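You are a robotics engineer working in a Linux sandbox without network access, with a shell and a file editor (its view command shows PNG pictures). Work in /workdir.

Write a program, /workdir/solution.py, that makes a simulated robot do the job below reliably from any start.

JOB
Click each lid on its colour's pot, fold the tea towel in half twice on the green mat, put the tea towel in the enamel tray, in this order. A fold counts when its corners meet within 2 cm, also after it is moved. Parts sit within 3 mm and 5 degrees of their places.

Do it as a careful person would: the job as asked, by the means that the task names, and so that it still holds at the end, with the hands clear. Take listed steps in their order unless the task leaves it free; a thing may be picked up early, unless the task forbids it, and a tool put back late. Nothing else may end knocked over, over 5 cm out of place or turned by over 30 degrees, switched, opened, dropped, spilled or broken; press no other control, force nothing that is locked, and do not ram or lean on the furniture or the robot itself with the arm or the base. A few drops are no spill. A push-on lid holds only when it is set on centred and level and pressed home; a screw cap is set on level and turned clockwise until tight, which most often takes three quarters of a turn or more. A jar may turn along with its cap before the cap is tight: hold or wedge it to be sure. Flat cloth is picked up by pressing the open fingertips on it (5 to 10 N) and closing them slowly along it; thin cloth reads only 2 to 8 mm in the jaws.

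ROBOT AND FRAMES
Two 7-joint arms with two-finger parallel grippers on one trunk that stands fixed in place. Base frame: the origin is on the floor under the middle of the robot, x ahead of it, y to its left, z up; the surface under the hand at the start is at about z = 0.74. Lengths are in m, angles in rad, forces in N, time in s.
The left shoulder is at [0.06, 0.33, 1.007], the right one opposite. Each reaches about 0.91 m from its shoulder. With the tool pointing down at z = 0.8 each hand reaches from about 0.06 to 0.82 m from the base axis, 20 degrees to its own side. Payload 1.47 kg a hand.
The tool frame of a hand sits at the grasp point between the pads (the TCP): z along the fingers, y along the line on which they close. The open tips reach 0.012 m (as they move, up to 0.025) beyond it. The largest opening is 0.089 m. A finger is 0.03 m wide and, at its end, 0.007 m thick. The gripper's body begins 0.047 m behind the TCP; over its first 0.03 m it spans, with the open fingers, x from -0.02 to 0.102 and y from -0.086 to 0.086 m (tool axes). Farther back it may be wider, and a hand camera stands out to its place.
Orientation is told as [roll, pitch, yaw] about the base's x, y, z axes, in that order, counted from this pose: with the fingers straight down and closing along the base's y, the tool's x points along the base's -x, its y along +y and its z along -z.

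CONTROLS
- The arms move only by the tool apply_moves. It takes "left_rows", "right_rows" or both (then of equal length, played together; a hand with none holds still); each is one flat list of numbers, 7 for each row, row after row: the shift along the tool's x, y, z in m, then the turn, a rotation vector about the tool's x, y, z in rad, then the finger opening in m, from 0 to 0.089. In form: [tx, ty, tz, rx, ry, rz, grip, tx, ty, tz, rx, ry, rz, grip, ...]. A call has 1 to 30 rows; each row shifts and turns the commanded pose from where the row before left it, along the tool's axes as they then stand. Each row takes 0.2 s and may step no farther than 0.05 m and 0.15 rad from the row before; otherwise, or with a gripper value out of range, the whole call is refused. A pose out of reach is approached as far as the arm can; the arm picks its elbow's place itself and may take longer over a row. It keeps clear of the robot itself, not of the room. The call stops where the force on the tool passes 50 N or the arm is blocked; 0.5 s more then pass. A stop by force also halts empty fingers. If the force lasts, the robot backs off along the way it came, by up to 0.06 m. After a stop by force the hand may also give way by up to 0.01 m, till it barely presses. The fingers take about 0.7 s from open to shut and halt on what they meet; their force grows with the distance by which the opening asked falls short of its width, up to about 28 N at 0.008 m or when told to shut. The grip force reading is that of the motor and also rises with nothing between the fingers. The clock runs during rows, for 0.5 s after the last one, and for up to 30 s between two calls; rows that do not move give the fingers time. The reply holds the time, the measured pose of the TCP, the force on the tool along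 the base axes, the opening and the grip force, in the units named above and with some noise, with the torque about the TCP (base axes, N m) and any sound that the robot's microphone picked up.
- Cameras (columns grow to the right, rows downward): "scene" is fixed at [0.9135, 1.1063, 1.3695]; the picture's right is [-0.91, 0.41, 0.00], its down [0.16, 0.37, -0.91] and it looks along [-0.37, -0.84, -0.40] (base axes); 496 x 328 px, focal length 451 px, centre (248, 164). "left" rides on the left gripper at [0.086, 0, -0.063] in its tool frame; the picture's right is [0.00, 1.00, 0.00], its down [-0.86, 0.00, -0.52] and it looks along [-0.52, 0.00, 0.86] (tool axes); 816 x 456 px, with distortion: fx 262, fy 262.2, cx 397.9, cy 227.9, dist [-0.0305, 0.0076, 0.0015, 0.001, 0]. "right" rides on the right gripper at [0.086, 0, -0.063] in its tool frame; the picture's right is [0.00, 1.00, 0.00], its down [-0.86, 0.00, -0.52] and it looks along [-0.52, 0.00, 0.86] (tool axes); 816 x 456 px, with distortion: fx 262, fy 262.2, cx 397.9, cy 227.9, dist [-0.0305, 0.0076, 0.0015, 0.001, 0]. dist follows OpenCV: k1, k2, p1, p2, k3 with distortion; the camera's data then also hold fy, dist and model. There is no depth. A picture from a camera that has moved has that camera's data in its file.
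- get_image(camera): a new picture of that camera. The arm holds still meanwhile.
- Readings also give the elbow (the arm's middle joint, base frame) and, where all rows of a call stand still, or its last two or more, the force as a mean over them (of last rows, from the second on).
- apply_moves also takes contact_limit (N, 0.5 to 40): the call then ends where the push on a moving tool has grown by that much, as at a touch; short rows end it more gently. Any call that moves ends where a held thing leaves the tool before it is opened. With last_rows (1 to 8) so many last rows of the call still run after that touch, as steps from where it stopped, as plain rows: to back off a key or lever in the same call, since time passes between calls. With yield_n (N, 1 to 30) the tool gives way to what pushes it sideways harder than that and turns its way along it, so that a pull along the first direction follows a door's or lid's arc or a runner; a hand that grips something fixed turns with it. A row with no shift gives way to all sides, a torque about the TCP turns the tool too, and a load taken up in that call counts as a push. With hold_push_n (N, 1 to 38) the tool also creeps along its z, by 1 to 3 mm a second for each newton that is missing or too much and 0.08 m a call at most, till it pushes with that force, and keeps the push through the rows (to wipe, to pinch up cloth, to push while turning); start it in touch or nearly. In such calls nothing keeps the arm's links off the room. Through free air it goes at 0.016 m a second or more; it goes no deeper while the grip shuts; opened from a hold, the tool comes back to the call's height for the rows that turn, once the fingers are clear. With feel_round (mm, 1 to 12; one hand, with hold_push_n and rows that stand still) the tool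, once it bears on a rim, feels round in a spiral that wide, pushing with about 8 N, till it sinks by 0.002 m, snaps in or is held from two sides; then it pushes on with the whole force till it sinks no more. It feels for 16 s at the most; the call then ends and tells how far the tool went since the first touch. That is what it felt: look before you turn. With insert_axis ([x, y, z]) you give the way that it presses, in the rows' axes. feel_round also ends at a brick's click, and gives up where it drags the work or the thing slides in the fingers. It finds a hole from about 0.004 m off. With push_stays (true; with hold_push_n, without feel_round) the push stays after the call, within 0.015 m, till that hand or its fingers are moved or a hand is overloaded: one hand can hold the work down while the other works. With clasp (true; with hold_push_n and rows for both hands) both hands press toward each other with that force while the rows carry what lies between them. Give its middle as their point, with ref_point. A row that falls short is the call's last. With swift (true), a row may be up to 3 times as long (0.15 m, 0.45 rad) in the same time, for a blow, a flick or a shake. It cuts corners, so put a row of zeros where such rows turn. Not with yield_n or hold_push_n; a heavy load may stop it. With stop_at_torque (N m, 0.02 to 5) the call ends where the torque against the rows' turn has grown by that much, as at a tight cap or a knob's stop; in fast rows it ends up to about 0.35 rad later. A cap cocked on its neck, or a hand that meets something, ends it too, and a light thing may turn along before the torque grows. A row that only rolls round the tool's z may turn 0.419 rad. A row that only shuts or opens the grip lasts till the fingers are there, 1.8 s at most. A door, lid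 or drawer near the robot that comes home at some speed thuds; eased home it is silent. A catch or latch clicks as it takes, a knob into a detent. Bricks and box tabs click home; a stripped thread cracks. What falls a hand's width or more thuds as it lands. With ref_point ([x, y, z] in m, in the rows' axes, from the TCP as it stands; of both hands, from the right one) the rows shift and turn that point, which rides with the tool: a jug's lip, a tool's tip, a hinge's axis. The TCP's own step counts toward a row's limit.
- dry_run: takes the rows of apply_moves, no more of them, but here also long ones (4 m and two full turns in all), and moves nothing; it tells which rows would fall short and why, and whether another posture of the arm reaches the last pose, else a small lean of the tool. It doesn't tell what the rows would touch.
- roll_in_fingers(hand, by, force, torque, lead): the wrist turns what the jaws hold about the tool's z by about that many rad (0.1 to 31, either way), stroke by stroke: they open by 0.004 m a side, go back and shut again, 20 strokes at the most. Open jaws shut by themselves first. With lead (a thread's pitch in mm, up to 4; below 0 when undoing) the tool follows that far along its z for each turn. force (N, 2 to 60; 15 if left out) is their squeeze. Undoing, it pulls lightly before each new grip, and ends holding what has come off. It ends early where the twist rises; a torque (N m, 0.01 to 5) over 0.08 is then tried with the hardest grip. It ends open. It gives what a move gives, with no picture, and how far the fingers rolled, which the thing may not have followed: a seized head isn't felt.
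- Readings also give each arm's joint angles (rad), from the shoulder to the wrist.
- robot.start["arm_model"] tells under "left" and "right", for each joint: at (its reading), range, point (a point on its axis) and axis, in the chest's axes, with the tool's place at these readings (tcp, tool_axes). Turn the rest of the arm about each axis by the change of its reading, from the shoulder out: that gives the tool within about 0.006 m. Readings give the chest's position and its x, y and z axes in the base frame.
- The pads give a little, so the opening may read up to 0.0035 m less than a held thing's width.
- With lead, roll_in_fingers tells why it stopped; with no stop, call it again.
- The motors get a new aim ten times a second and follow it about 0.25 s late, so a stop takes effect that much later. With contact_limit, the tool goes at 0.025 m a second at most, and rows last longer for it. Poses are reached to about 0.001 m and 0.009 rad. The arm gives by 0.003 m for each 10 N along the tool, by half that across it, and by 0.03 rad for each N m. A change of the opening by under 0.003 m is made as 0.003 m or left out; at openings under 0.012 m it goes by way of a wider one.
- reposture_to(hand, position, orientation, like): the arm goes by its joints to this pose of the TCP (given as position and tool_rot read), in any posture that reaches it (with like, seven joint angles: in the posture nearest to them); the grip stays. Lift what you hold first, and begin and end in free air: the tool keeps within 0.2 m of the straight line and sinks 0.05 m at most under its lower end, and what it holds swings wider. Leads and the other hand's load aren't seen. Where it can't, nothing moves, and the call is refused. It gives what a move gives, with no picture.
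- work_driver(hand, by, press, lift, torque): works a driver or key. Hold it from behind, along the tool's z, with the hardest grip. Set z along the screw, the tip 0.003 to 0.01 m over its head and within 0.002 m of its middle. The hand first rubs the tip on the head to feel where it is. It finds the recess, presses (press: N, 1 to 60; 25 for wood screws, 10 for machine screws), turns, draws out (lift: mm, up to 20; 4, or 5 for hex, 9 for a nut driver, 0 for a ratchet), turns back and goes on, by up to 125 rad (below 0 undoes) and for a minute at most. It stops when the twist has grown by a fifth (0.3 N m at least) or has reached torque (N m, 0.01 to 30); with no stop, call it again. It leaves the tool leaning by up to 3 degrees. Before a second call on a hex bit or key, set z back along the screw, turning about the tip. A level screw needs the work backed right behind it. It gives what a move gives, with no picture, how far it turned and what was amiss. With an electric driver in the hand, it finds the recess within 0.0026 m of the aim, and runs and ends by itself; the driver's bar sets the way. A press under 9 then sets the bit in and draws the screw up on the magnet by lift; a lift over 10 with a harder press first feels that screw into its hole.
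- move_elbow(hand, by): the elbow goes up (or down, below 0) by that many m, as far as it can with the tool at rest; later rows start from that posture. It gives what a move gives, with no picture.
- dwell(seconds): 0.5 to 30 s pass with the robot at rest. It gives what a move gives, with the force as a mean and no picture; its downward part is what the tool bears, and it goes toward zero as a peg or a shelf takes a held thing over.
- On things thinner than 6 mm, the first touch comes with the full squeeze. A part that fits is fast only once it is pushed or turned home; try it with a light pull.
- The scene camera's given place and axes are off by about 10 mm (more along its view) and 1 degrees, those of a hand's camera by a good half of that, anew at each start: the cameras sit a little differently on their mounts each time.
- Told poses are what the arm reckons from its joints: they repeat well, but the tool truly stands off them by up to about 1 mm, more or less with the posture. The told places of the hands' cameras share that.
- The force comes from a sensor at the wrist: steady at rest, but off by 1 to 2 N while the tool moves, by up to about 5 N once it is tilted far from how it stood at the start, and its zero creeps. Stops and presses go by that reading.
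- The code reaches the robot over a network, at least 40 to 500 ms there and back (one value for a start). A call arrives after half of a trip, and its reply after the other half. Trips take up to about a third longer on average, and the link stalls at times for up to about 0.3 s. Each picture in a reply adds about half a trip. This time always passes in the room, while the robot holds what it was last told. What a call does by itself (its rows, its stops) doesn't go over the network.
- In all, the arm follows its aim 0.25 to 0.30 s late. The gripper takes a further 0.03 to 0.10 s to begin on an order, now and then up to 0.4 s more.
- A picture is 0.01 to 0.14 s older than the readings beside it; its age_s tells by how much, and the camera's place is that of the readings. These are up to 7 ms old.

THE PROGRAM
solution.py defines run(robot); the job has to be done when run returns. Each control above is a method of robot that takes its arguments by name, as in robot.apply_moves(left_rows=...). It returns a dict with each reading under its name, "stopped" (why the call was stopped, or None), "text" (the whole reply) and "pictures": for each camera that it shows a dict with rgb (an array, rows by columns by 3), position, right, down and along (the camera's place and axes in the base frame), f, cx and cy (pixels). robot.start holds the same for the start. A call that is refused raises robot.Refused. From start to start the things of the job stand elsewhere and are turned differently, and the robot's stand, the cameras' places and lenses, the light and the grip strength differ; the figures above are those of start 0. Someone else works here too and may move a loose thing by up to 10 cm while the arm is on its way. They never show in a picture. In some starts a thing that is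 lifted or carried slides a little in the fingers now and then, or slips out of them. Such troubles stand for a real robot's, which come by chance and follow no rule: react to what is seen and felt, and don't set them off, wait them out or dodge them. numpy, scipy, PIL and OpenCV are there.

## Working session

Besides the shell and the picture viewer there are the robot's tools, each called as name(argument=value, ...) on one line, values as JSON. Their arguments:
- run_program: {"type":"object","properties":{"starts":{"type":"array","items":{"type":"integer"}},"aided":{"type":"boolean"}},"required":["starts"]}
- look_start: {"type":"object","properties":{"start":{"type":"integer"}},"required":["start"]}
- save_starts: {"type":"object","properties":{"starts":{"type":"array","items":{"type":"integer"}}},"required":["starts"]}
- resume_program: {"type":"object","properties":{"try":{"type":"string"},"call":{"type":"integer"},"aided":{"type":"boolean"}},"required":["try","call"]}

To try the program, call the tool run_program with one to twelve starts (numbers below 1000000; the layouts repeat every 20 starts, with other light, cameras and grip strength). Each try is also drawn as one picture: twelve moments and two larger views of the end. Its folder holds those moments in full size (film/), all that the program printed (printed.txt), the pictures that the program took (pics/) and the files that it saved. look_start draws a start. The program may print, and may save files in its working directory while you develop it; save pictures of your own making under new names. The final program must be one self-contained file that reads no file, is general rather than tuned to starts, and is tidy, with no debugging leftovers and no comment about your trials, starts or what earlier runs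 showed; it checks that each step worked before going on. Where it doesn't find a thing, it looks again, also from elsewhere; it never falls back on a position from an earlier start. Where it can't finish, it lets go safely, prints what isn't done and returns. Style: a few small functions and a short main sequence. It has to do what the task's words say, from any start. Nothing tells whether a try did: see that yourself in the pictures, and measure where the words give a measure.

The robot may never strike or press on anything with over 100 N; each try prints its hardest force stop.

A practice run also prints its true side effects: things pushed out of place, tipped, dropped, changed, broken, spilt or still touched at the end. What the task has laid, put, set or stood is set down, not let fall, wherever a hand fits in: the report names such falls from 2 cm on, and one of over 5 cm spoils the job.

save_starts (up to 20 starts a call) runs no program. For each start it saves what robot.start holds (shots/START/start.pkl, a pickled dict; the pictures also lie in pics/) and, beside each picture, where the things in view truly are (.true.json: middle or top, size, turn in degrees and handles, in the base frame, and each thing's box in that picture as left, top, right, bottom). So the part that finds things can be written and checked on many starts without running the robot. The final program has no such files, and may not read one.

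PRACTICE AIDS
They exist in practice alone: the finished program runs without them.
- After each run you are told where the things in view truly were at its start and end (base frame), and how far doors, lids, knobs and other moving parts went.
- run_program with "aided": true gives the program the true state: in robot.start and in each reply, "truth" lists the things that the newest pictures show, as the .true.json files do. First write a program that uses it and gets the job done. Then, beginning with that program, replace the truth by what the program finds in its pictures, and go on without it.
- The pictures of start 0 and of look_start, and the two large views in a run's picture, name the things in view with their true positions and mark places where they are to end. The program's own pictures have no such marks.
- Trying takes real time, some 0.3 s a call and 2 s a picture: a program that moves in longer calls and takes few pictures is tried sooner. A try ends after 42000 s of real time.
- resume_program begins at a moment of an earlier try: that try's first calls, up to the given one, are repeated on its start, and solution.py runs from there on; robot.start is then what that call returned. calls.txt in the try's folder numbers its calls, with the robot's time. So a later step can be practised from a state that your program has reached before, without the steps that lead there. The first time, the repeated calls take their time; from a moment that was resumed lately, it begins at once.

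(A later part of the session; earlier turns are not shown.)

View /workdir/dev/v.png

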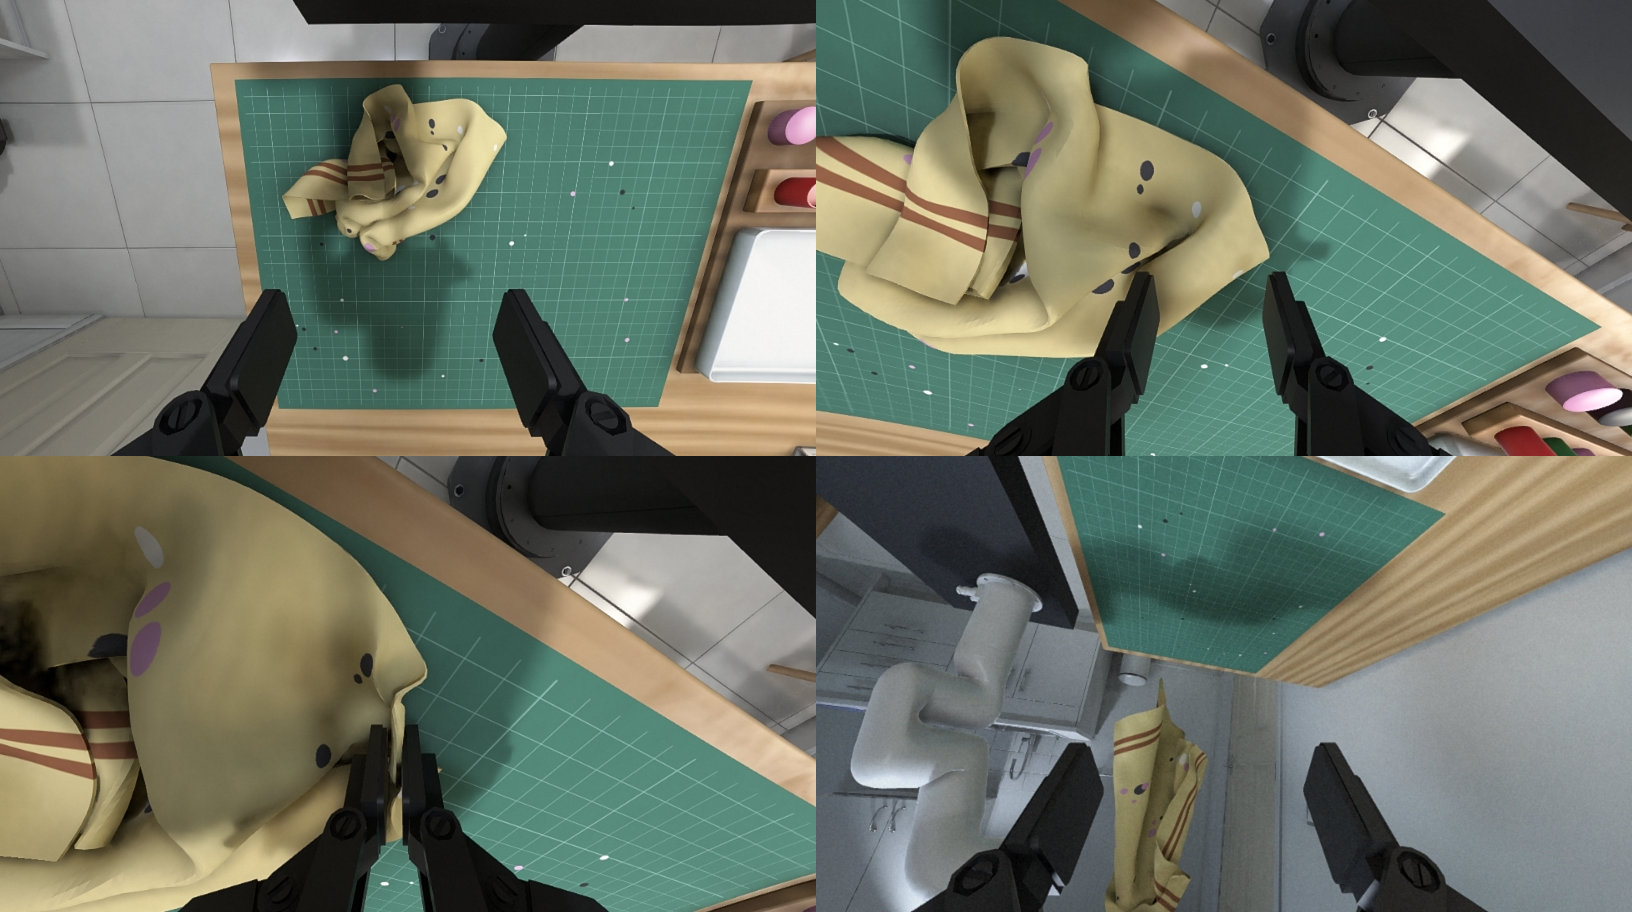

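```bash
cd /workdir; cat > dev/kin.py <<'E'
import numpy as np, pickle
from scipy.spatial.transform import Rotation as Rot
DOWN = np.diag([-1.0, 1.0, -1.0])
M = pickle.load(open('/workdir/shots/0/start.pkl','rb'))['arm_model']
CH = np.array([0,0,1.007])
def rod(a,t):
    K=np.array([[0,-a[2],a[1]],[a[2],0,-a[0]],[-a[1],a[0],0]])
    return np.eye(3)+np.sin(t)*K+(1-np.cos(t))*K@K
def fk(h,q):
    m=M[h]; R=np.eye(3); t=np.zeros(3); P=[];A=[]
    for p,a,q0,qi in zip(m['point'],m['axis'],m['at'],q):
        p=np.array(p);a=np.array(a)/np.linalg.norm(a)
        P.append(R@p+t+CH);A.append(R@a)
        r=rod(a,qi-q0); t=t+R@(p-r@p); R=R@r
    return R@np.array(m['tcp'])+t+CH, R@np.array(m['tool_axes']).T, np.array(P), np.array(A)
def ik(h,p,R,q=None,it=150):
    m=M[h]; lo,hi=np.array(m['range']).T
    s=1 if h=='right' else -1
    if q is None:
        az=np.arctan2(p[1]+0.33*s,p[0]-0.06)
        q=np.array([s*az,0.3,0,1.6,0,1.3,0.])
    q=np.array(q,float)
    for i in range(it):
        t,T,P,A=fk(h,q)
        e=np.r_[p-t,0.3*Rot.from_matrix(R@T.T).as_rotvec()]
        J=np.vstack([np.cross(A,t-P).T,0.3*A.T])
        Ji=J.T@np.linalg.inv(J@J.T+1e-4*np.eye(6))
        dq=Ji@e
        if i<it-20:
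            n=np.zeros(7); n[2]=-0.1*q[2]; dq+=(np.eye(7)-Ji@J)@n
        dq*=min(1,0.3/np.abs(dq).max())
        q=np.clip(q+dq,lo,hi)
    return q,np.linalg.norm(e)
def rot(yaw=0,pitch=0,roll=0):
    return Rot.from_euler('xyz',[roll,pitch,yaw]).as_matrix()@DOWN
if __name__=='__main__':
    np.set_printoptions(precision=3,suppress=True)
    for h in ('left','right'):
        t,T,P,A=fk(h,np.zeros(7)); print(h,t,T,P,A,sep='\n')
    for r in (0.2,0.25,0.3,0.5,0.65,0.7,0.72,0.75,0.78,0.8,0.85):
      for tilt in (0,0.2,0.4,0.6):
        q,e=ik('right',np.array([0.06+r,-0.33,0.76]),rot(np.pi,tilt))
        print(r,tilt,q,round(e,4))
E
python3 dev/kin.py
```

```text
left
[-0.041  0.33   1.889]
[[-1. -0.  0.]
 [ 0. -1. -0.]
 [ 0. -0.  1.]]
[[ 0.06   0.33   1.007]
 [ 0.06   0.33   1.007]
 [ 0.06   0.33   1.3  ]
 [ 0.113  0.33   1.3  ]
 [ 0.035  0.33   1.643]
 [ 0.035  0.33   1.643]
 [-0.041  0.33   1.74 ]]
[[ 0.  0. -1.]
 [-0.  1.  0.]
 [-0.  0. -1.]
 [-0.  1.  0.]
 [-0.  0. -1.]
 [ 0.  1.  0.]
 [-0.  0. -1.]]
right
[-0.041 -0.33   1.889]
[[-1. -0.  0.]
 [ 0. -1. -0.]
 [ 0. -0.  1.]]
[[ 0.06  -0.33   1.007]
 [ 0.06  -0.33   1.007]
 [ 0.06  -0.33   1.3  ]
 [ 0.113 -0.33   1.3  ]
 [ 0.035 -0.33   1.643]
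 [ 0.035 -0.33   1.643]
 [-0.041 -0.33   1.74 ]]
[[ 0.  0.  1.]
 [-0.  1.  0.]
 [ 0.  0.  1.]
 [ 0.  1.  0.]
 [ 0. -0.  1.]
 [ 0.  1.  0.]
 [ 0. -0.  1.]]
0.2 0 [-0.    -0.444  0.     3.159 -0.     0.391 -0.   ] 0.0237
0.2 0.2 [-0.    -2.025  0.     3.159  0.     1.529 -0.   ] 0.2152
0.2 0.4 [3.047 0.506 2.505 3.158 3.054 0.119 2.468] 0.1549
0.2 0.6 [-3.054  0.455 -3.054  3.159 -3.054  0.201 -3.054] 0.0417
0.25 0 [-0.    -0.219  0.     3.024 -0.     0.337  0.   ] 0.0
0.25 0.2 [-0.    -0.262  0.     3.159 -0.     0.024  0.   ] 0.014
0.25 0.4 [-0.    -0.189  0.     3.159 -0.    -0.382 -0.   ] 0.1017
0.25 0.6 [-0.     0.39   0.     3.159 -0.    -1.152 -0.   ] 0.084
0.3 0 [-0.    -0.06   0.     2.855 -0.     0.346 -0.   ] 0.0
0.3 0.2 [-0.    -0.093  0.     3.011 -0.     0.023  0.   ] 0.0
0.3 0.4 [-0.     0.006  0.     3.129 -0.    -0.394 -0.   ] 0.0
0.3 0.6 [-0.     0.315  0.     3.159 -0.    -0.945 -0.   ] 0.0075
0.5 0 [-0.     0.435  0.     2.125  0.     0.581 -0.   ] 0.0
0.5 0.2 [-0.     0.375  0.     2.311  0.     0.255 -0.   ] 0.0
0.5 0.4 [-0.     0.374  0.     2.459 -0.    -0.092 -0.   ] 0.0
0.5 0.6 [-0.     0.444  0.     2.557 -0.    -0.46   0.   ] 0.0
0.65 0 [-0.     0.863  0.     1.374  0.     0.905 -0.   ] 0.0
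0.65 0.2 [ 0.     0.747  0.     1.651  0.     0.544 -0.   ] 0.0
0.65 0.4 [-0.     0.695  0.     1.853  0.     0.194 -0.   ] 0.0
0.65 0.6 [-0.     0.705  0.     1.989 -0.    -0.153 -0.   ] 0.0
0.7 0 [-0.     1.091 -0.     0.957  0.     1.093 -0.   ] 0.0
0.7 0.2 [-0.     0.908  0.     1.355  0.     0.678 -0.   ] 0.0
0.7 0.4 [ 0.     0.828  0.     1.601  0.     0.312 -0.   ] 0.0
0.7 0.6 [-0.     0.817  0.     1.761  0.    -0.037 -0.   ] 0.0
0.72 0 [-0.     1.26  -0.     0.646  0.     1.235 -0.   ] 0.0
0.72 0.2 [-0.     0.987  0.     1.209  0.     0.745 -0.   ] 0.0
0.72 0.4 [ 0.     0.889  0.     1.487  0.     0.366 -0.   ] 0.0
0.72 0.6 [-0.     0.868  0.     1.661  0.     0.013 -0.   ] 0.0
0.75 0 [ 0.     1.316 -0.     0.545  0.001  1.267 -0.   ] 0.0241
0.75 0.2 [-0.     1.141  0.     0.925  0.     0.876 -0.   ] 0.0
0.75 0.4 [-0.     0.993  0.     1.291  0.     0.458 -0.   ] 0.0
0.75 0.6 [-0.     0.952  0.     1.495  0.     0.095 -0.   ] 0.0
0.78 0 [ 0.     1.338 -0.001  0.508  0.001  1.267 -0.   ] 0.0514
0.78 0.2 [ 0.     1.323 -0.     0.59   0.     1.022 -0.   ] 0.0079
0.78 0.4 [-0.     1.125  0.     1.043  0.     0.574 -0.   ] 0.0
0.78 0.6 [-0.     1.05   0.     1.303  0.     0.189 -0.   ] 0.0
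0.8 0 [ 0.     1.349 -0.001  0.491  0.001  1.262 -0.   ] 0.0692
0.8 0.2 [ 0.     1.334 -0.     0.57   0.001  1.024 -0.   ] 0.0266
0.8 0.4 [-0.     1.252  0.     0.803  0.     0.686 -0.   ] 0.0
0.8 0.6 [-0.     1.129  0.     1.15   0.     0.263 -0.   ] 0.0
0.85 0 [ 0.     1.371 -0.001  0.457  0.001  1.233 -0.   ] 0.1119
0.85 0.2 [ 0.     1.373 -0.     0.501  0.001  1.03  -0.   ] 0.0733
0.85 0.4 [ 0.     1.346 -0.     0.631  0.     0.743 -0.   ] 0.0344
0.85 0.6 [-0.     1.47  -0.     0.505  0.     0.564 -0.   ] 0.0053
```

```bash
cd /workdir; cat > dev/lib1.py <<'E'
import time, pickle
import numpy as np, cv2
from scipy.spatial.transform import Rotation as Rot

DOWN = np.diag([-1.0, 1.0, -1.0])
PI = np.pi
SIDE = {'left': 1, 'right': -1}
def frame(yaw, lean=(0, 0)):
    """lean: horizontal vector, the way the fingertips are swung from straight down, in rad."""
    return Rot.from_rotvec([lean[1], -lean[0], 0]).as_matrix() @ Rot.from_rotvec([0, 0, yaw]).as_matrix() @ DOWN
def P(xyz, yaw, lean=(0, 0)):
    return np.array([*xyz, yaw, *lean], float)

class Bot:
    def __init__(s, robot):
        s.r = robot; s.last = robot.start; s.truth = robot.start.get('truth')
        s.grip = {h: min(0.089, robot.start[h + '_finger_gap']) for h in SIDE}
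        for h in SIDE:
            if s.grip[h] < 0.012: s.grip[h] = 0
    def pose(s, h):
        R = Rot.from_euler('xyz', s.last[h + '_tool_rot']).as_matrix()
        z = -R[:, 2]; n = np.hypot(z[0], z[1])
        lean = z[:2] / max(n, 1e-9) * np.arctan2(n, -z[2])
        Y = Rot.from_rotvec([lean[1], -lean[0], 0]).as_matrix().T @ R
        yaw = np.arctan2(Y[1, 0], Y[0, 0])
        q = s.last[h + '_joint angles']; p = s.last[h + '_position']
        guess = np.arctan2(p[1] - 0.33 * SIDE[h], p[0] - 0.06) + SIDE[h] * (PI + q[6])
        yaw += 2 * PI * np.round((guess - yaw) / (2 * PI))
        return P(p, yaw, lean)
    def go(s, step=0.048, grip=None, swift=False, opts={}, **tg):
        hs = list(tg); nw = len(tg[hs[0]]); turn = 0.145
        if swift: step, turn, opts = 0.12, 0.4, dict(opts, swift=True)
        way = {h: [s.pose(h)] + list(tg[h]) for h in hs}
        path = {h: [way[h][0]] for h in hs}
        for i in range(nw):
            n = 1
            for h in hs:
                d = way[h][i + 1] - way[h][i]
                n = max(n, int(np.ceil(np.linalg.norm(d[:3]) / step)), int(np.ceil(np.linalg.norm(d[3:]) * 1.05 / turn)))
            for h in hs: path[h] += list(np.linspace(way[h][i], way[h][i + 1], n + 1)[1:])
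        if grip is not None:
            for h in hs: s.grip[h] = grip[h] if isinstance(grip, dict) else grip
        rows = {h: [s.row(a, b, s.grip[h]) for a, b in zip(path[h], path[h][1:])] for h in hs}
        for k in range(0, len(rows[hs[0]]), 30):
            s.call('apply_moves', **{h + '_rows': [float(v) for r in rows[h][k:k + 30] for v in r] for h in hs}, **opts)
            if s.last['stopped']: break
        return s.last
    def row(s, a, b, g):
        A, B = frame(a[3], a[4:]), frame(b[3], b[4:])
        return [*(A.T @ (b[:3] - a[:3])), *Rot.from_matrix(A.T @ B).as_rotvec(), g]
    def call(s, name, **kw):
        t = time.time()
        r = getattr(s.r, name)(**kw)
        if 'left_position' in r: s.last = r
        hs = [h for h in SIDE if h + '_rows' in kw]
        print(name, 't=%.1f' % s.last['time_s'], 'real %.1f' % (time.time() - t), *['%s %s F%s gap %s %s q%s' % (h[0], s.pose(h).round(3).tolist(), s.last[h + '_wrist_force'], s.last[h + '_finger_gap'], s.last[h + '_gripper_force'], np.round(s.last[h + '_joint angles'], 1).tolist()) for h in hs], r['stopped'] or '', *[l for l in r['text'].split('\n') if 'sound' in l or 'heard' in l], flush=True)
        return r
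    def fingers(s, gaps, hands, **opts):
        for h in hands: s.grip[h] = gaps[-1]
        return s.call('apply_moves', **{h + '_rows': [v for g in gaps for v in [0, 0, 0, 0, 0, 0, float(g)]] for h in hands}, **opts)
    def pic(s, cam):
        r = s.call('get_image', camera=cam)
        s.truth = r.get('truth')
        s.n = getattr(s, 'n', 0) + 1
        pickle.dump(r, open('shot%02d_%s.pkl' % (s.n, cam), 'wb'))
        T = things(s.truth or [], 'tea towel')
        if T: print('  towel', T[0]['own_corners'], T[0]['top_z'], T[0]['lies_open'])
        return r['pictures'][cam]
def things(truth, name):
    return [t for t in truth if t['name'] == name]
E
cat > dev/e2.py <<'E'
def run(robot):
    print('wall', time.strftime('%H:%M:%S'))
    b = Bot(robot)
    mat = np.array(things(b.truth, 'green mat')[0]['top'])
    pots = mat + [-0.115, 0.49, 0]
    b.go(left=[P([0.42, 0.30, 1.12], PI / 2)], right=[P([0.55, -0.25, 1.15], -PI, (0.3, 0))], swift=True)
    b.pic('right'); b.pic('left')
    b.go(left=[P([pots[0] - 0.03, pots[1] - 0.03, 0.93], PI / 2)], swift=True)
    b.pic('left')
    b.go(left=[P([pots[0] - 0.03, pots[1] + 0.03, 0.93], 3 * PI / 2)], swift=True)
    b.pic('left')
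    print('wall', time.strftime('%H:%M:%S'))
E
cat dev/lib1.py dev/e2.py > solution.py
```

```text
(no output)
```

run_program(starts=[1,4,6,9,12,14,17,18], aided=true)

```text
start 1: the program ran to its end; ended at 7 s after 7 calls; force stops 0; side effects: none; picture: runs/003_start1/film.png
truly, at the start (base frame, m): pot lid middle [0.407, 0.208, 0.757], turned -90.0 degrees; pot lid middle [0.39, 0.431, 0.754], turned 35.0 degrees; pot lid middle [0.364, 0.133, 0.754], turned 26.0 degrees; pot lid middle [0.407, 0.27, 0.757], turned -90.0 degrees; pot lid middle [0.407, 0.332, 0.757], turned -90.0 degrees; tea towel middle [0.472, -0.37, 0.763], its own corners [[0.468, -0.334, 0.741], [0.554, -0.488, 0.745], [0.518, -0.411, 0.796], [0.357, -0.278, 0.743]], 25% lying open; green mat top [0.6, -0.22, 0.74], turned 90.0 degrees; enamel tray top [0.65, 0.27, 0.753], turned -90.0 degrees; finger paint set middle [0.485, 0.27, 0.769], turned -90.0 degrees; finger paint board middle [0.575, 0.27, 0.744], turned -90.0 degrees; enamel tray middle [0.65, 0.27, 0.761], turned -90.0 degrees
truly, at the end (base frame, m): pot lid middle [0.407, 0.208, 0.757], turned -90.0 degrees; pot lid middle [0.39, 0.431, 0.754], turned 35.0 degrees; pot lid middle [0.364, 0.133, 0.754], turned 26.0 degrees; pot lid middle [0.407, 0.27, 0.757], turned -90.0 degrees; pot lid middle [0.407, 0.332, 0.757], turned -90.0 degrees; tea towel middle [0.472, -0.37, 0.763], its own corners [[0.468, -0.334, 0.741], [0.554, -0.488, 0.745], [0.518, -0.411, 0.796], [0.357, -0.278, 0.743]], 25% lying open; green mat top [0.6, -0.22, 0.74], turned 90.0 degrees; enamel tray top [0.65, 0.27, 0.753], turned -90.0 degrees; finger paint set middle [0.485, 0.27, 0.769], turned -90.0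 degrees; finger paint board middle [0.575, 0.27, 0.744], turned -90.0 degrees; enamel tray middle [0.65, 0.27, 0.761], turned -90.0 degrees; drying rack middle [0.68, 0.615, 0.754], turned -90.0 degrees
wall 02:27:40
apply_moves t=2.4 real 9.4 l [0.42, 0.3, 1.12, 1.569, 0.002, -0.0] F[0.0, 0.1, -0.2] gap 0.0887 0.0 q[1.0, -0.5, -0.7, 2.0, -0.3, 1.6, -1.2] r [0.551, -0.25, 1.151, -3.144, 0.3, 0.004] F[0.0, -0.4, 0.9] gap 0.0887 0.0 q[0.2, -0.2, 0.0, 1.8, -0.0, 1.2, 0.2] 
get_image t=2.4 real 2.4 
  towel [[0.468, -0.334, 0.741], [0.554, -0.488, 0.745], [0.518, -0.411, 0.796], [0.357, -0.278, 0.743]] 0.807 0.25
get_image t=2.4 real 2.0 
  towel [[0.468, -0.334, 0.741], [0.554, -0.488, 0.745], [0.518, -0.411, 0.796], [0.357, -0.278, 0.743]] 0.807 0.25
apply_moves t=3.8 real 4.9 l [0.454, 0.24, 0.93, 1.569, -0.002, 0.0] F[-0.1, 0.2, 0.3] gap 0.0887 0.0 q[1.1, -0.3, -0.9, 2.3, -0.2, 1.0, -1.2] 
get_image t=3.8 real 1.9 
  towel [[0.468, -0.334, 0.741], [0.554, -0.488, 0.745], [0.518, -0.411, 0.796], [0.357, -0.278, 0.743]] 0.807 0.25
apply_moves t=6.4 real 9.8 l [0.455, 0.301, 0.93, 4.717, -0.0, 0.002] F[0.0, 0.1, 0.0] gap 0.0887 0.0 q[0.6, -0.2, -0.5, 2.4, -0.1, 1.0, 1.8] 
get_image t=6.4 real 3.6 
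  towel [[0.468, -0.334, 0.741], [0.554, -0.488, 0.745], [0.518, -0.411, 0.796], [0.357, -0.278, 0.743]] 0.807 0.25
wall 02:28:14

start 4: the program ran to its end; ended at 7 s after 7 calls; force stops 0; side effects: none; picture: runs/003_start4/film.png
truly, at the start (base frame, m): pot lid middle [0.307, 0.209, 0.757], turned -90.0 degrees; pot lid middle [0.276, 0.415, 0.755], turned 94.0 degrees; pot lid middle [0.308, 0.125, 0.757], turned -91.0 degrees; pot lid middle [0.307, 0.27, 0.757], turned -90.0 degrees; pot lid middle [0.268, 0.331, 0.755], turned 110.0 degrees; tea towel middle [0.384, -0.417, 0.762], its own corners [[0.388, -0.371, 0.741], [0.472, -0.528, 0.745], [0.419, -0.448, 0.804], [0.272, -0.313, 0.741]], 28% lying open; green mat top [0.5, -0.22, 0.74], turned 90.0 degrees; enamel tray top [0.55, 0.27, 0.753], turned -90.0 degrees; finger paint set middle [0.385, 0.27, 0.769], turned -90.0 degrees; finger paint board middle [0.475, 0.27, 0.744], turned -90.0 degrees; enamel tray middle [0.55, 0.27, 0.761], turned -90.0 degrees; drying rack middle [0.58, 0.615, 0.754], turned -90.0 degrees
truly, at the end (base frame, m): pot lid middle [0.307, 0.209, 0.757], turned -90.0 degrees; pot lid middle [0.276, 0.415, 0.755], turned 94.0 degrees; pot lid middle [0.308, 0.125, 0.757], turned -91.0 degrees; pot lid middle [0.307, 0.27, 0.757], turned -90.0 degrees; pot lid middle [0.268, 0.331, 0.755], turned 110.0 degrees; tea towel middle [0.384, -0.417, 0.762], its own corners [[0.388, -0.371, 0.741], [0.472, -0.528, 0.745], [0.419, -0.448, 0.804], [0.272, -0.313, 0.741]], 28% lying open; green mat top [0.5, -0.22, 0.74], turned 90.0 degrees; enamel tray top [0.55, 0.27, 0.753], turned -90.0 degrees; finger paint set middle [0.385, 0.27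, 0.769], turned -90.0 degrees; finger paint board middle [0.475, 0.27, 0.744], turned -90.0 degrees; enamel tray middle [0.55, 0.27, 0.761], turned -90.0 degrees; drying rack middle [0.58, 0.615, 0.754], turned -90.0 degrees
wall 02:27:40
apply_moves t=2.6 real 10.1 l [0.42, 0.3, 1.12, 1.567, 0.002, -0.0] F[-0.3, 0.0, 0.2] gap 0.089 0.2 q[0.8, -0.5, -0.5, 2.0, -0.2, 1.6, -1.3] r [0.55, -0.25, 1.15, -3.14, 0.299, 0.003] F[-0.1, 0.1, -0.1] gap 0.089 0.0 q[0.1, -0.2, 0.1, 1.8, -0.0, 1.2, 0.2] 
get_image t=2.6 real 2.9 
  towel [[0.388, -0.371, 0.741], [0.472, -0.528, 0.745], [0.419, -0.448, 0.804], [0.272, -0.313, 0.741]] 0.81 0.28
get_image t=2.6 real 2.4 
  towel [[0.388, -0.371, 0.741], [0.472, -0.528, 0.745], [0.419, -0.448, 0.804], [0.272, -0.313, 0.741]] 0.81 0.28
apply_moves t=4.1 real 4.7 l [0.356, 0.24, 0.931, 1.57, -0.005, 0.004] F[0.1, -0.1, 0.1] gap 0.089 0.0 q[0.8, -0.6, -0.4, 2.6, -0.3, 1.1, -1.0] 
get_image t=4.1 real 2.0 
  towel [[0.388, -0.371, 0.741], [0.472, -0.528, 0.745], [0.419, -0.448, 0.804], [0.272, -0.313, 0.741]] 0.81 0.28
apply_moves t=6.8 real 10.1 l [0.355, 0.3, 0.929, 4.721, 0.006, -0.005] F[0.4, -0.4, -0.1] gap 0.089 0.1 q[0.0, -0.6, 0.1, 2.7, 0.0, 1.0, 1.6] 
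get_image t=6.8 real 3.7 
  towel [[0.388, -0.371, 0.741], [0.472, -0.528, 0.745], [0.419, -0.448, 0.804], [0.272, -0.313, 0.741]] 0.81 0.28
wall 02:28:16

start 6: the program ran to its end; ended at 10 s after 7 calls; force stops 0; side effects: none; picture: runs/003_start6/film.png
truly, at the start (base frame, m): pot lid middle [0.307, 0.308, 0.757], turned -90.0 degrees; pot lid middle [0.292, 0.534, 0.755], turned 75.0 degrees; pot lid middle [0.32, 0.232, 0.757], turned 96.0 degrees; pot lid middle [0.307, 0.37, 0.757], turned -90.0 degrees; pot lid middle [0.293, 0.451, 0.757], turned 31.0 degrees; tea towel middle [0.357, -0.312, 0.76], its own corners [[0.37, -0.263, 0.741], [0.459, -0.404, 0.742], [0.392, -0.336, 0.8], [0.237, -0.236, 0.741]], 29% lying open; green mat top [0.5, -0.12, 0.74], turned 90.0 degrees; enamel tray top [0.55, 0.37, 0.753], turned -90.0 degrees
truly, at the end (base frame, m): pot lid middle [0.307, 0.308, 0.757], turned -90.0 degrees; pot lid middle [0.292, 0.534, 0.755], turned 75.0 degrees; pot lid middle [0.32, 0.232, 0.757], turned 96.0 degrees; pot lid middle [0.307, 0.37, 0.757], turned -90.0 degrees; pot lid middle [0.293, 0.451, 0.757], turned 31.0 degrees; tea towel middle [0.357, -0.312, 0.76], its own corners [[0.37, -0.263, 0.741], [0.459, -0.404, 0.742], [0.392, -0.336, 0.8], [0.237, -0.236, 0.741]], 29% lying open; green mat top [0.5, -0.12, 0.74], turned 90.0 degrees; enamel tray top [0.55, 0.37, 0.753], turned -90.0 degrees; finger paint set middle [0.385, 0.37, 0.769], turned -90.0 degrees; finger paint board middle [0.475, 0.37, 0.744], turned -90.0 degrees; enamel tray middle [0.55, 0.37, 0.761], turned -90.0 degrees; drying rack middle [0.58, 0.715, 0.754], turned -90.0 degrees
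wall 02:28:56
apply_moves t=3.4 real 9.5 l [0.421, 0.3, 1.119, 1.564, 0.0, 0.002] F[0.4, 0.3, -0.1] gap 0.0889 0.0 q[-0.1, -0.4, 0.1, 2.0, 0.0, 1.5, -1.5] r [0.55, -0.25, 1.15, -3.149, 0.302, 0.001] F[-0.1, 0.9, 0.0] gap 0.0889 0.1 q[0.1, -0.2, 0.0, 1.8, -0.0, 1.2, 0.2] 
get_image t=3.4 real 2.9 
  towel [[0.37, -0.263, 0.741], [0.459, -0.404, 0.742], [0.392, -0.336, 0.8], [0.237, -0.236, 0.741]] 0.803 0.29
get_image t=3.4 real 3.1 
  towel [[0.37, -0.263, 0.741], [0.459, -0.404, 0.742], [0.392, -0.336, 0.8], [0.237, -0.236, 0.741]] 0.803 0.29
apply_moves t=6.1 real 5.4 l [0.354, 0.34, 0.931, 1.578, -0.002, -0.0] F[0.1, -0.2, 0.2] gap 0.0889 0.1 q[-0.1, -0.6, 0.0, 2.7, 0.0, 1.1, -1.6] 
get_image t=6.1 real 3.3 
  towel [[0.37, -0.263, 0.741], [0.459, -0.404, 0.742], [0.392, -0.336, 0.8], [0.237, -0.236, 0.741]] 0.803 0.29
apply_moves t=9.5 real 7.2 l [0.355, 0.401, 0.929, 4.716, 0.003, -0.003] F[-0.1, -0.3, -0.1] gap 0.0889 0.1 q[-0.8, -0.6, 0.5, 2.6, 0.4, 1.1, 1.0] 
get_image t=9.5 real 2.2 
  towel [[0.37, -0.263, 0.741], [0.459, -0.404, 0.742], [0.392, -0.336, 0.8], [0.237, -0.236, 0.741]] 0.803 0.29
wall 02:29:29

start 9: the program ran to its end; ended at 8 s after 7 calls; force stops 0; side effects: none; picture: runs/003_start9/film.png
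truly, at the start (base frame, m): pot lid middle [0.407, 0.109, 0.757], turned -90.0 degrees; pot lid middle [0.407, 0.293, 0.757], turned -90.0 degrees; pot lid middle [0.382, 0.009, 0.754], turned -22.0 degrees; pot lid middle [0.407, 0.17, 0.757], turned -90.0 degrees; pot lid middle [0.407, 0.232, 0.757], turned -90.0 degrees; tea towel middle [0.476, -0.511, 0.762], its own corners [[0.499, -0.46, 0.741], [0.525, -0.644, 0.743], [0.503, -0.571, 0.791], [0.409, -0.383, 0.741]], 27% lying open; green mat top [0.6, -0.32, 0.74], turned 90.0 degrees; enamel tray top [0.65, 0.17, 0.753], turned -90.0 degrees; finger paint set middle [0.485, 0.17, 0.769], turned -90.0 degrees; finger paint board middle [0.575, 0.17, 0.744], turned -90.0 degrees; enamel tray middle [0.65, 0.17, 0.761], turned -90.0 degrees
truly, at the end (base frame, m): pot lid middle [0.407, 0.109, 0.757], turned -90.0 degrees; pot lid middle [0.407, 0.293, 0.757], turned -90.0 degrees; pot lid middle [0.382, 0.009, 0.754], turned -22.0 degrees; pot lid middle [0.407, 0.17, 0.757], turned -90.0 degrees; pot lid middle [0.407, 0.232, 0.757], turned -90.0 degrees; tea towel middle [0.476, -0.511, 0.762], its own corners [[0.499, -0.46, 0.741], [0.525, -0.644, 0.743], [0.503, -0.571, 0.791], [0.409, -0.383, 0.741]], 27% lying open; green mat top [0.6, -0.32, 0.74], turned 90.0 degrees; enamel tray top [0.65, 0.17, 0.753], turned -90.0 degrees; finger paint set middle [0.485, 0.17, 0.769], turned -90.0 degrees; finger paint board middle [0.575, 0.17, 0.744], turned -90.0 degrees; enamel tray middle [0.65, 0.17, 0.761], turned -90.0 degrees; drying rack middle [0.68, 0.515, 0.754], turned -90.0 degrees
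wall 02:27:39
apply_moves t=2.6 real 9.5 l [0.42, 0.3, 1.12, 1.573, 0.0, -0.004] F[-0.2, -0.3, 0.1] gap 0.0888 0.1 q[0.2, -0.4, -0.1, 2.0, -0.0, 1.5, -1.5] r [0.549, -0.25, 1.15, -3.145, 0.298, -0.002] F[0.5, -0.7, -0.6] gap 0.0888 0.1 q[0.8, -0.2, -0.6, 1.8, -0.2, 1.2, 0.3] 
get_image t=2.6 real 2.9 
  towel [[0.499, -0.46, 0.741], [0.525, -0.644, 0.743], [0.503, -0.571, 0.791], [0.409, -0.383, 0.741]] 0.811 0.27
get_image t=2.6 real 2.9 
  towel [[0.499, -0.46, 0.741], [0.525, -0.644, 0.743], [0.503, -0.571, 0.791], [0.409, -0.383, 0.741]] 0.811 0.27
apply_moves t=4.5 real 6.3 l [0.455, 0.14, 0.929, 1.569, -0.007, 0.01] F[0.3, 0.0, 0.5] gap 0.0888 0.1 q[0.3, -0.1, 0.2, 2.2, 0.0, 1.0, -1.1] 
get_image t=4.5 real 2.3 
  towel [[0.499, -0.46, 0.741], [0.525, -0.644, 0.743], [0.503, -0.571, 0.791], [0.409, -0.383, 0.741]] 0.811 0.27
apply_moves t=7.3 real 10.2 l [0.454, 0.199, 0.929, 4.716, 0.003, -0.005] F[0.0, -0.1, -0.1] gap 0.0888 0.1 q[0.1, -0.1, 0.2, 2.3, 0.0, 1.0, 1.9] 
get_image t=7.3 real 3.2 
  towel [[0.499, -0.46, 0.741], [0.525, -0.644, 0.743], [0.503, -0.571, 0.791], [0.409, -0.383, 0.741]] 0.811 0.27
wall 02:28:17

start 12: the program ran to its end; ended at 9 s after 7 calls; force stops 0; side effects: none; picture: runs/003_start12/film.png
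truly, at the start (base frame, m): pot lid middle [0.307, 0.208, 0.757], turned -90.0 degrees; pot lid middle [0.277, 0.426, 0.754], turned -109.0 degrees; pot lid middle [0.31, 0.1, 0.754], turned 62.0 degrees; pot lid middle [0.266, 0.275, 0.754], turned -2.0 degrees; pot lid middle [0.307, 0.332, 0.757], turned -90.0 degrees; tea towel middle [0.362, -0.399, 0.76], its own corners [[0.372, -0.369, 0.741], [0.442, -0.532, 0.749], [0.39, -0.446, 0.797], [0.258, -0.3, 0.741]], 26% lying open; green mat top [0.5, -0.22, 0.74], turned 90.0 degrees; enamel tray top [0.55, 0.27, 0.753], turned -90.0 degrees; finger paint set middle [0.385, 0.27, 0.769], turned -90.0 degrees; finger paint board middle [0.475, 0.27, 0.744], turned -90.0 degrees; enamel tray middle [0.55, 0.27, 0.761], turned -90.0 degrees; drying rack middle [0.58, 0.615, 0.754], turned -90.0 degrees
truly, at the end (base frame, m): pot lid middle [0.307, 0.208, 0.757], turned -90.0 degrees; pot lid middle [0.277, 0.426, 0.754], turned -109.0 degrees; pot lid middle [0.31, 0.1, 0.754], turned 62.0 degrees; pot lid middle [0.266, 0.275, 0.754], turned -2.0 degrees; pot lid middle [0.307, 0.332, 0.757], turned -90.0 degrees; tea towel middle [0.362, -0.399, 0.76], its own corners [[0.372, -0.369, 0.741], [0.442, -0.532, 0.749], [0.39, -0.446, 0.797], [0.258, -0.3, 0.741]], 26% lying open; green mat top [0.5, -0.22, 0.74], turned 90.0 degrees; enamel tray top [0.55, 0.27, 0.753], turned -90.0 degrees; finger paint set middle [0.385, 0.27, 0.769], turned -90.0 degrees; finger paint board middle [0.475, 0.27, 0.744], turned -90.0 degrees; enamel tray middle [0.55, 0.27, 0.761], turned -90.0 degrees; drying rack middle [0.58, 0.615, 0.754], turned -90.0 degrees
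wall 02:27:40
apply_moves t=2.6 real 9.3 l [0.42, 0.3, 1.12, 1.573, 0.002, 0.002] F[-0.4, -0.1, 0.7] gap 0.0888 0.0 q[0.6, -0.4, -0.4, 2.0, -0.2, 1.6, -1.3] r [0.551, -0.25, 1.15, -3.143, 0.3, 0.002] F[0.8, 0.2, 0.0] gap 0.0888 0.1 q[0.2, -0.2, -0.1, 1.8, -0.1, 1.2, 0.2] 
get_image t=2.6 real 3.1 
  towel [[0.372, -0.369, 0.741], [0.442, -0.532, 0.749], [0.39, -0.446, 0.797], [0.258, -0.3, 0.741]] 0.797 0.26
get_image t=2.6 real 3.5 
  towel [[0.372, -0.369, 0.741], [0.442, -0.532, 0.749], [0.39, -0.446, 0.797], [0.258, -0.3, 0.741]] 0.797 0.26
apply_moves t=4.9 real 5.7 l [0.354, 0.24, 0.931, 1.571, -0.0, 0.004] F[-0.3, -0.1, 1.0] gap 0.0888 0.0 q[0.6, -0.6, -0.3, 2.6, -0.2, 1.1, -1.1] 
get_image t=4.9 real 2.8 
  towel [[0.372, -0.369, 0.741], [0.442, -0.532, 0.749], [0.39, -0.446, 0.797], [0.258, -0.3, 0.741]] 0.797 0.26
apply_moves t=8.0 real 11.0 l [0.356, 0.299, 0.929, 4.711, -0.0, -0.007] F[-0.4, 0.1, 0.1] gap 0.0888 0.1 q[-0.1, -0.6, 0.2, 2.7, 0.1, 1.0, 1.6] 
get_image t=8.0 real 3.3 
  towel [[0.372, -0.369, 0.741], [0.442, -0.532, 0.749], [0.39, -0.446, 0.797], [0.258, -0.3, 0.741]] 0.797 0.26
wall 02:28:18

start 14: the program ran to its end; ended at 9 s after 7 calls; force stops 0; side effects: none; picture: runs/003_start14/film.png
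truly, at the start (base frame, m): pot lid middle [0.557, 0.259, 0.757], turned -90.0 degrees; pot lid middle [0.554, 0.477, 0.757], turned 95.0 degrees; pot lid middle [0.557, 0.197, 0.757], turned -90.0 degrees; pot lid middle [0.557, 0.32, 0.757], turned -90.0 degrees; pot lid middle [0.557, 0.382, 0.757], turned -90.0 degrees; tea towel middle [0.632, -0.327, 0.759], its own corners [[0.641, -0.278, 0.741], [0.734, -0.42, 0.744], [0.678, -0.372, 0.801], [0.515, -0.228, 0.741]], 30% lying open; green mat top [0.75, -0.17, 0.74], turned 90.0 degrees; enamel tray top [0.8, 0.32, 0.753], turned -90.0 degrees; finger paint set middle [0.635, 0.32, 0.769], turned -90.0 degrees
truly, at the end (base frame, m): pot lid middle [0.557, 0.259, 0.757], turned -90.0 degrees; pot lid middle [0.554, 0.477, 0.757], turned 95.0 degrees; pot lid middle [0.557, 0.197, 0.757], turned -90.0 degrees; pot lid middle [0.557, 0.32, 0.757], turned -90.0 degrees; pot lid middle [0.557, 0.382, 0.757], turned -90.0 degrees; tea towel middle [0.632, -0.327, 0.759], its own corners [[0.641, -0.278, 0.741], [0.734, -0.42, 0.744], [0.678, -0.372, 0.801], [0.515, -0.228, 0.741]], 30% lying open; green mat top [0.75, -0.17, 0.74], turned 90.0 degrees; enamel tray top [0.8, 0.32, 0.753], turned -90.0 degrees; finger paint set middle [0.635, 0.32, 0.769], turned -90.0 degrees; finger paint board middle [0.725, 0.32, 0.744], turned -90.0 degrees; enamel tray middle [0.8, 0.32, 0.761], turned -90.0 degrees
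wall 02:27:35
apply_moves t=2.7 real 10.2 l [0.42, 0.3, 1.12, 1.569, -0.0, -0.0] F[-0.2, -0.1, 0.3] gap 0.0888 0.1 q[0.9, -0.5, -0.6, 2.0, -0.3, 1.6, -1.2] r [0.55, -0.251, 1.15, -3.143, 0.302, -0.0] F[0.3, 0.2, 0.2] gap 0.0888 0.0 q[0.4, -0.2, -0.2, 1.8, -0.1, 1.2, 0.2] 
get_image t=2.7 real 3.4 
  towel [[0.641, -0.278, 0.741], [0.734, -0.42, 0.744], [0.678, -0.372, 0.801], [0.515, -0.228, 0.741]] 0.802 0.3
get_image t=2.7 real 3.5 
  towel [[0.641, -0.278, 0.741], [0.734, -0.42, 0.744], [0.678, -0.372, 0.801], [0.515, -0.228, 0.741]] 0.802 0.3
apply_moves t=5.4 real 7.2 l [0.604, 0.29, 0.928, 1.568, -0.007, 0.0] F[0.0, 0.0, -0.8] gap 0.0888 0.0 q[0.8, 0.4, -0.8, 1.8, 0.3, 1.1, -1.7] 
get_image t=5.4 real 3.8 
  towel [[0.641, -0.278, 0.741], [0.734, -0.42, 0.744], [0.678, -0.372, 0.801], [0.515, -0.228, 0.741]] 0.802 0.3
apply_moves t=8.7 real 11.5 l [0.606, 0.349, 0.932, 4.716, 0.007, 0.003] F[0.0, 0.1, 0.3] gap 0.0888 0.1 q[1.0, 0.8, -1.4, 1.7, 0.8, 1.3, 1.0] 
get_image t=8.7 real 3.3 
  towel [[0.641, -0.278, 0.741], [0.734, -0.42, 0.744], [0.678, -0.372, 0.801], [0.515, -0.228, 0.741]] 0.802 0.3
wall 02:28:18

start 17: the program ran to its end; ended at 11 s after 7 calls; force stops 0; side effects: none; picture: runs/003_start17/film.png
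truly, at the start (base frame, m): pot lid middle [0.257, 0.208, 0.757], turned -90.0 degrees; pot lid middle [0.261, 0.44, 0.754], turned -105.0 degrees; pot lid middle [0.247, 0.117, 0.757], turned 129.0 degrees; pot lid middle [0.257, 0.27, 0.757], turned -90.0 degrees; pot lid middle [0.257, 0.332, 0.757], turned -90.0 degrees; tea towel middle [0.331, -0.399, 0.759], its own corners [[0.323, -0.362, 0.741], [0.451, -0.472, 0.743], [0.372, -0.424, 0.793], [0.21, -0.346, 0.741]], 25% lying open; green mat top [0.45, -0.22, 0.74], turned 90.0 degrees; enamel tray top [0.5, 0.27, 0.753], turned -90.0 degrees; drying rack middle [0.53, 0.615, 0.754], turned -90.0 degrees; enamel tray middle [0.5, 0.27, 0.761], turned -90.0 degrees
truly, at the end (base frame, m): pot lid middle [0.257, 0.208, 0.757], turned -90.0 degrees; pot lid middle [0.261, 0.44, 0.754], turned -105.0 degrees; pot lid middle [0.247, 0.117, 0.757], turned 129.0 degrees; pot lid middle [0.257, 0.27, 0.757], turned -90.0 degrees; pot lid middle [0.257, 0.332, 0.757], turned -90.0 degrees; tea towel middle [0.331, -0.399, 0.759], its own corners [[0.323, -0.362, 0.741], [0.451, -0.472, 0.743], [0.372, -0.424, 0.793], [0.21, -0.346, 0.741]], 25% lying open; green mat top [0.45, -0.22, 0.74], turned 90.0 degrees; enamel tray top [0.5, 0.27, 0.753], turned -90.0 degrees; finger paint set middle [0.335, 0.27, 0.769], turned -90.0 degrees; finger paint board middle [0.425, 0.27, 0.744], turned -90.0 degrees; enamel tray middle [0.5, 0.27, 0.761], turned -90.0 degrees; drying rack middle [0.53, 0.615, 0.754], turned -90.0 degrees
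wall 02:27:40
apply_moves t=3.4 real 12.3 l [0.42, 0.3, 1.121, 1.569, 0.0, 0.005] F[0.0, 0.0, 0.1] gap 0.0888 0.1 q[0.6, -0.4, -0.4, 2.0, -0.2, 1.6, -1.3] r [0.55, -0.251, 1.15, -3.147, 0.3, -0.003] F[-0.3, 0.2, -0.2] gap 0.0888 0.0 q[-0.1, -0.2, 0.2, 1.8, -0.0, 1.2, 0.2] 
get_image t=3.4 real 4.0 
  towel [[0.323, -0.362, 0.741], [0.451, -0.472, 0.743], [0.372, -0.424, 0.793], [0.21, -0.346, 0.741]] 0.804 0.25
get_image t=3.4 real 4.6 
  towel [[0.323, -0.362, 0.741], [0.451, -0.472, 0.743], [0.372, -0.424, 0.793], [0.21, -0.346, 0.741]] 0.804 0.25
apply_moves t=6.2 real 6.1 l [0.304, 0.239, 0.929, 1.569, -0.005, 0.002] F[-0.7, 0.1, -0.6] gap 0.0888 0.0 q[0.6, -0.7, -0.2, 2.8, -0.2, 1.1, -1.1] 
get_image t=6.2 real 3.8 
  towel [[0.323, -0.362, 0.741], [0.451, -0.472, 0.743], [0.372, -0.424, 0.793], [0.21, -0.346, 0.741]] 0.804 0.25
apply_moves t=9.7 real 11.6 l [0.306, 0.3, 0.93, 4.721, 0.003, -0.01] F[0.1, 0.0, -0.3] gap 0.0888 0.1 q[-0.2, -0.8, 0.3, 2.8, 0.3, 1.2, 1.5] 
get_image t=9.7 real 4.6 
  towel [[0.323, -0.362, 0.741], [0.451, -0.472, 0.743], [0.372, -0.424, 0.793], [0.21, -0.346, 0.741]] 0.804 0.25
wall 02:28:27

start 18: the program ran to its end; ended at 9 s after 7 calls; force stops 0; side effects: none; picture: runs/003_start18/film.png
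truly, at the start (base frame, m): pot lid middle [0.307, 0.308, 0.757], turned -90.0 degrees; pot lid middle [0.277, 0.537, 0.753], turned -146.0 degrees; pot lid middle [0.3, 0.203, 0.755], turned 114.0 degrees; pot lid middle [0.307, 0.37, 0.757], turned -90.0 degrees; pot lid middle [0.307, 0.432, 0.757], turned -90.0 degrees; tea towel middle [0.359, -0.274, 0.76], its own corners [[0.36, -0.244, 0.746], [0.451, -0.369, 0.744], [0.39, -0.311, 0.795], [0.26, -0.183, 0.741]], 25% lying open; green mat top [0.5, -0.12, 0.74], turned 90.0 degrees; enamel tray top [0.55, 0.37, 0.753], turned -90.0 degrees; finger paint set middle [0.385, 0.37, 0.769], turned -90.0 degrees; finger paint board middle [0.475, 0.37, 0.744], turned -90.0 degrees; enamel tray middle [0.55, 0.37, 0.761], turned -90.0 degrees; drying rack middle [0.58, 0.715, 0.754], turned -90.0 degrees
truly, at the end (base frame, m): pot lid middle [0.307, 0.308, 0.757], turned -90.0 degrees; pot lid middle [0.277, 0.537, 0.753], turned -146.0 degrees; pot lid middle [0.3, 0.203, 0.755], turned 114.0 degrees; pot lid middle [0.307, 0.37, 0.757], turned -90.0 degrees; pot lid middle [0.307, 0.432, 0.757], turned -90.0 degrees; tea towel middle [0.359, -0.274, 0.76], its own corners [[0.36, -0.244, 0.746], [0.451, -0.369, 0.744], [0.39, -0.311, 0.795], [0.26, -0.183, 0.741]], 25% lying open; green mat top [0.5, -0.12, 0.74], turned 90.0 degrees; enamel tray top [0.55, 0.37, 0.753], turned -90.0 degrees; finger paint set middle [0.385, 0.37, 0.769], turned -90.0 degrees; finger paint board middle [0.475, 0.37, 0.744], turned -90.0 degrees; enamel tray middle [0.55, 0.37, 0.761], turned -90.0 degrees; drying rack middle [0.58, 0.715, 0.754], turned -90.0 degrees
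wall 02:28:53
apply_moves t=3.3 real 10.7 l [0.42, 0.301, 1.119, 1.566, -0.002, 0.002] F[-0.2, 0.3, 0.2] gap 0.0888 0.0 q[-0.3, -0.4, 0.3, 2.0, 0.1, 1.6, -1.6] r [0.55, -0.25, 1.15, -3.147, 0.298, -0.002] F[-0.3, 0.7, -0.6] gap 0.0888 0.1 q[0.3, -0.2, -0.1, 1.8, -0.1, 1.2, 0.2] 
get_image t=3.3 real 2.7 
  towel [[0.36, -0.244, 0.746], [0.451, -0.369, 0.744], [0.39, -0.311, 0.795], [0.26, -0.183, 0.741]] 0.8 0.25
get_image t=3.3 real 3.3 
  towel [[0.36, -0.244, 0.746], [0.451, -0.369, 0.744], [0.39, -0.311, 0.795], [0.26, -0.183, 0.741]] 0.8 0.25
apply_moves t=5.4 real 3.4 l [0.355, 0.338, 0.931, 1.578, -0.002, -0.002] F[-0.6, 0.1, -0.2] gap 0.0888 0.1 q[-0.3, -0.6, 0.2, 2.7, 0.1, 1.1, -1.7] 
get_image t=5.4 real 3.0 
  towel [[0.36, -0.244, 0.746], [0.451, -0.369, 0.744], [0.39, -0.311, 0.795], [0.26, -0.183, 0.741]] 0.8 0.25
apply_moves t=8.4 real 9.7 l [0.355, 0.4, 0.929, 4.714, 0.005, -0.003] F[-0.1, -0.1, 0.2] gap 0.0888 0.2 q[-1.0, -0.7, 0.7, 2.6, 0.5, 1.1, 0.9] 
get_image t=8.4 real 2.3 
  towel [[0.36, -0.244, 0.746], [0.451, -0.369, 0.744], [0.39, -0.311, 0.795], [0.26, -0.183, 0.741]] 0.8 0.25
wall 02:29:28
```

```bash
cd /workdir; grep -H wall runs/*/printed.txt; ls runs runs/*start17
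```

```text
runs/003_start1/printed.txt:wall 02:27:40
runs/003_start1/printed.txt:wall 02:28:14
runs/003_start12/printed.txt:wall 02:27:40
runs/003_start12/printed.txt:wall 02:28:18
runs/003_start14/printed.txt:wall 02:27:35
runs/003_start14/printed.txt:wall 02:28:18
runs/003_start17/printed.txt:wall 02:27:40
runs/003_start17/printed.txt:wall 02:28:27
runs/003_start18/printed.txt:wall 02:28:53
runs/003_start18/printed.txt:wall 02:29:28
runs/003_start4/printed.txt:wall 02:27:40
runs/003_start4/printed.txt:wall 02:28:16
runs/003_start6/printed.txt:wall 02:28:56
runs/003_start6/printed.txt:wall 02:29:29
runs/003_start9/printed.txt:wall 02:27:39
runs/003_start9/printed.txt:wall 02:28:17
runs:
002_start0
003_start1
003_start12
003_start14
003_start17
003_start18
003_start4
003_start6
003_start9

runs/003_start17:
calls.txt
film
film.png
pics
printed.txt
shot01_right.pkl
shot02_left.pkl
shot03_left.pkl
shot04_left.pkl
solution.py
```

```bash
cd /workdir; cat > dev/v.py <<'E'
import sys, pickle, cv2, numpy as np
def load(f):
    if f.endswith('.pkl'):
        r=pickle.load(open(f,'rb')); return np.ascontiguousarray(list(r['pictures'].values())[0]['rgb'][:,:,::-1])
    return cv2.imread(f)
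def sheet(ims,cols=2,sc=1.0,labels=None,out='/workdir/dev/v.png'):
    h=max(i.shape[0] for i in ims); w=max(i.shape[1] for i in ims); o=[]
    for k,i in enumerate(ims):
        c=np.zeros((h,w,3),np.uint8); c[:i.shape[0],:i.shape[1]]=i
        c=cv2.resize(c,None,fx=sc,fy=sc,interpolation=cv2.INTER_AREA if sc<1 else cv2.INTER_CUBIC)
        if labels: cv2.putText(c,labels[k],(4,14),0,0.45,(0,0,255),1,cv2.LINE_AA)
        o.append(c)
    while len(o)%cols: o.append(np.zeros_like(o[0]))
    cv2.imwrite(out,np.vstack([np.hstack(o[i:i+cols]) for i in range(0,len(o),cols)]))
if __name__=='__main__':
    fs=sys.argv[3:]
    sheet([load(f) for f in fs],int(sys.argv[1]),float(sys.argv[2]),[f.replace('runs/','').replace('.pkl','').replace('.png','') for f in fs])
E
python3 dev/v.py 2 1 runs/003_start12/shot0*.pkl runs/003_start14/shot01*.pkl runs/003_start18/shot04*.pkl
```

```text
(no output)
```

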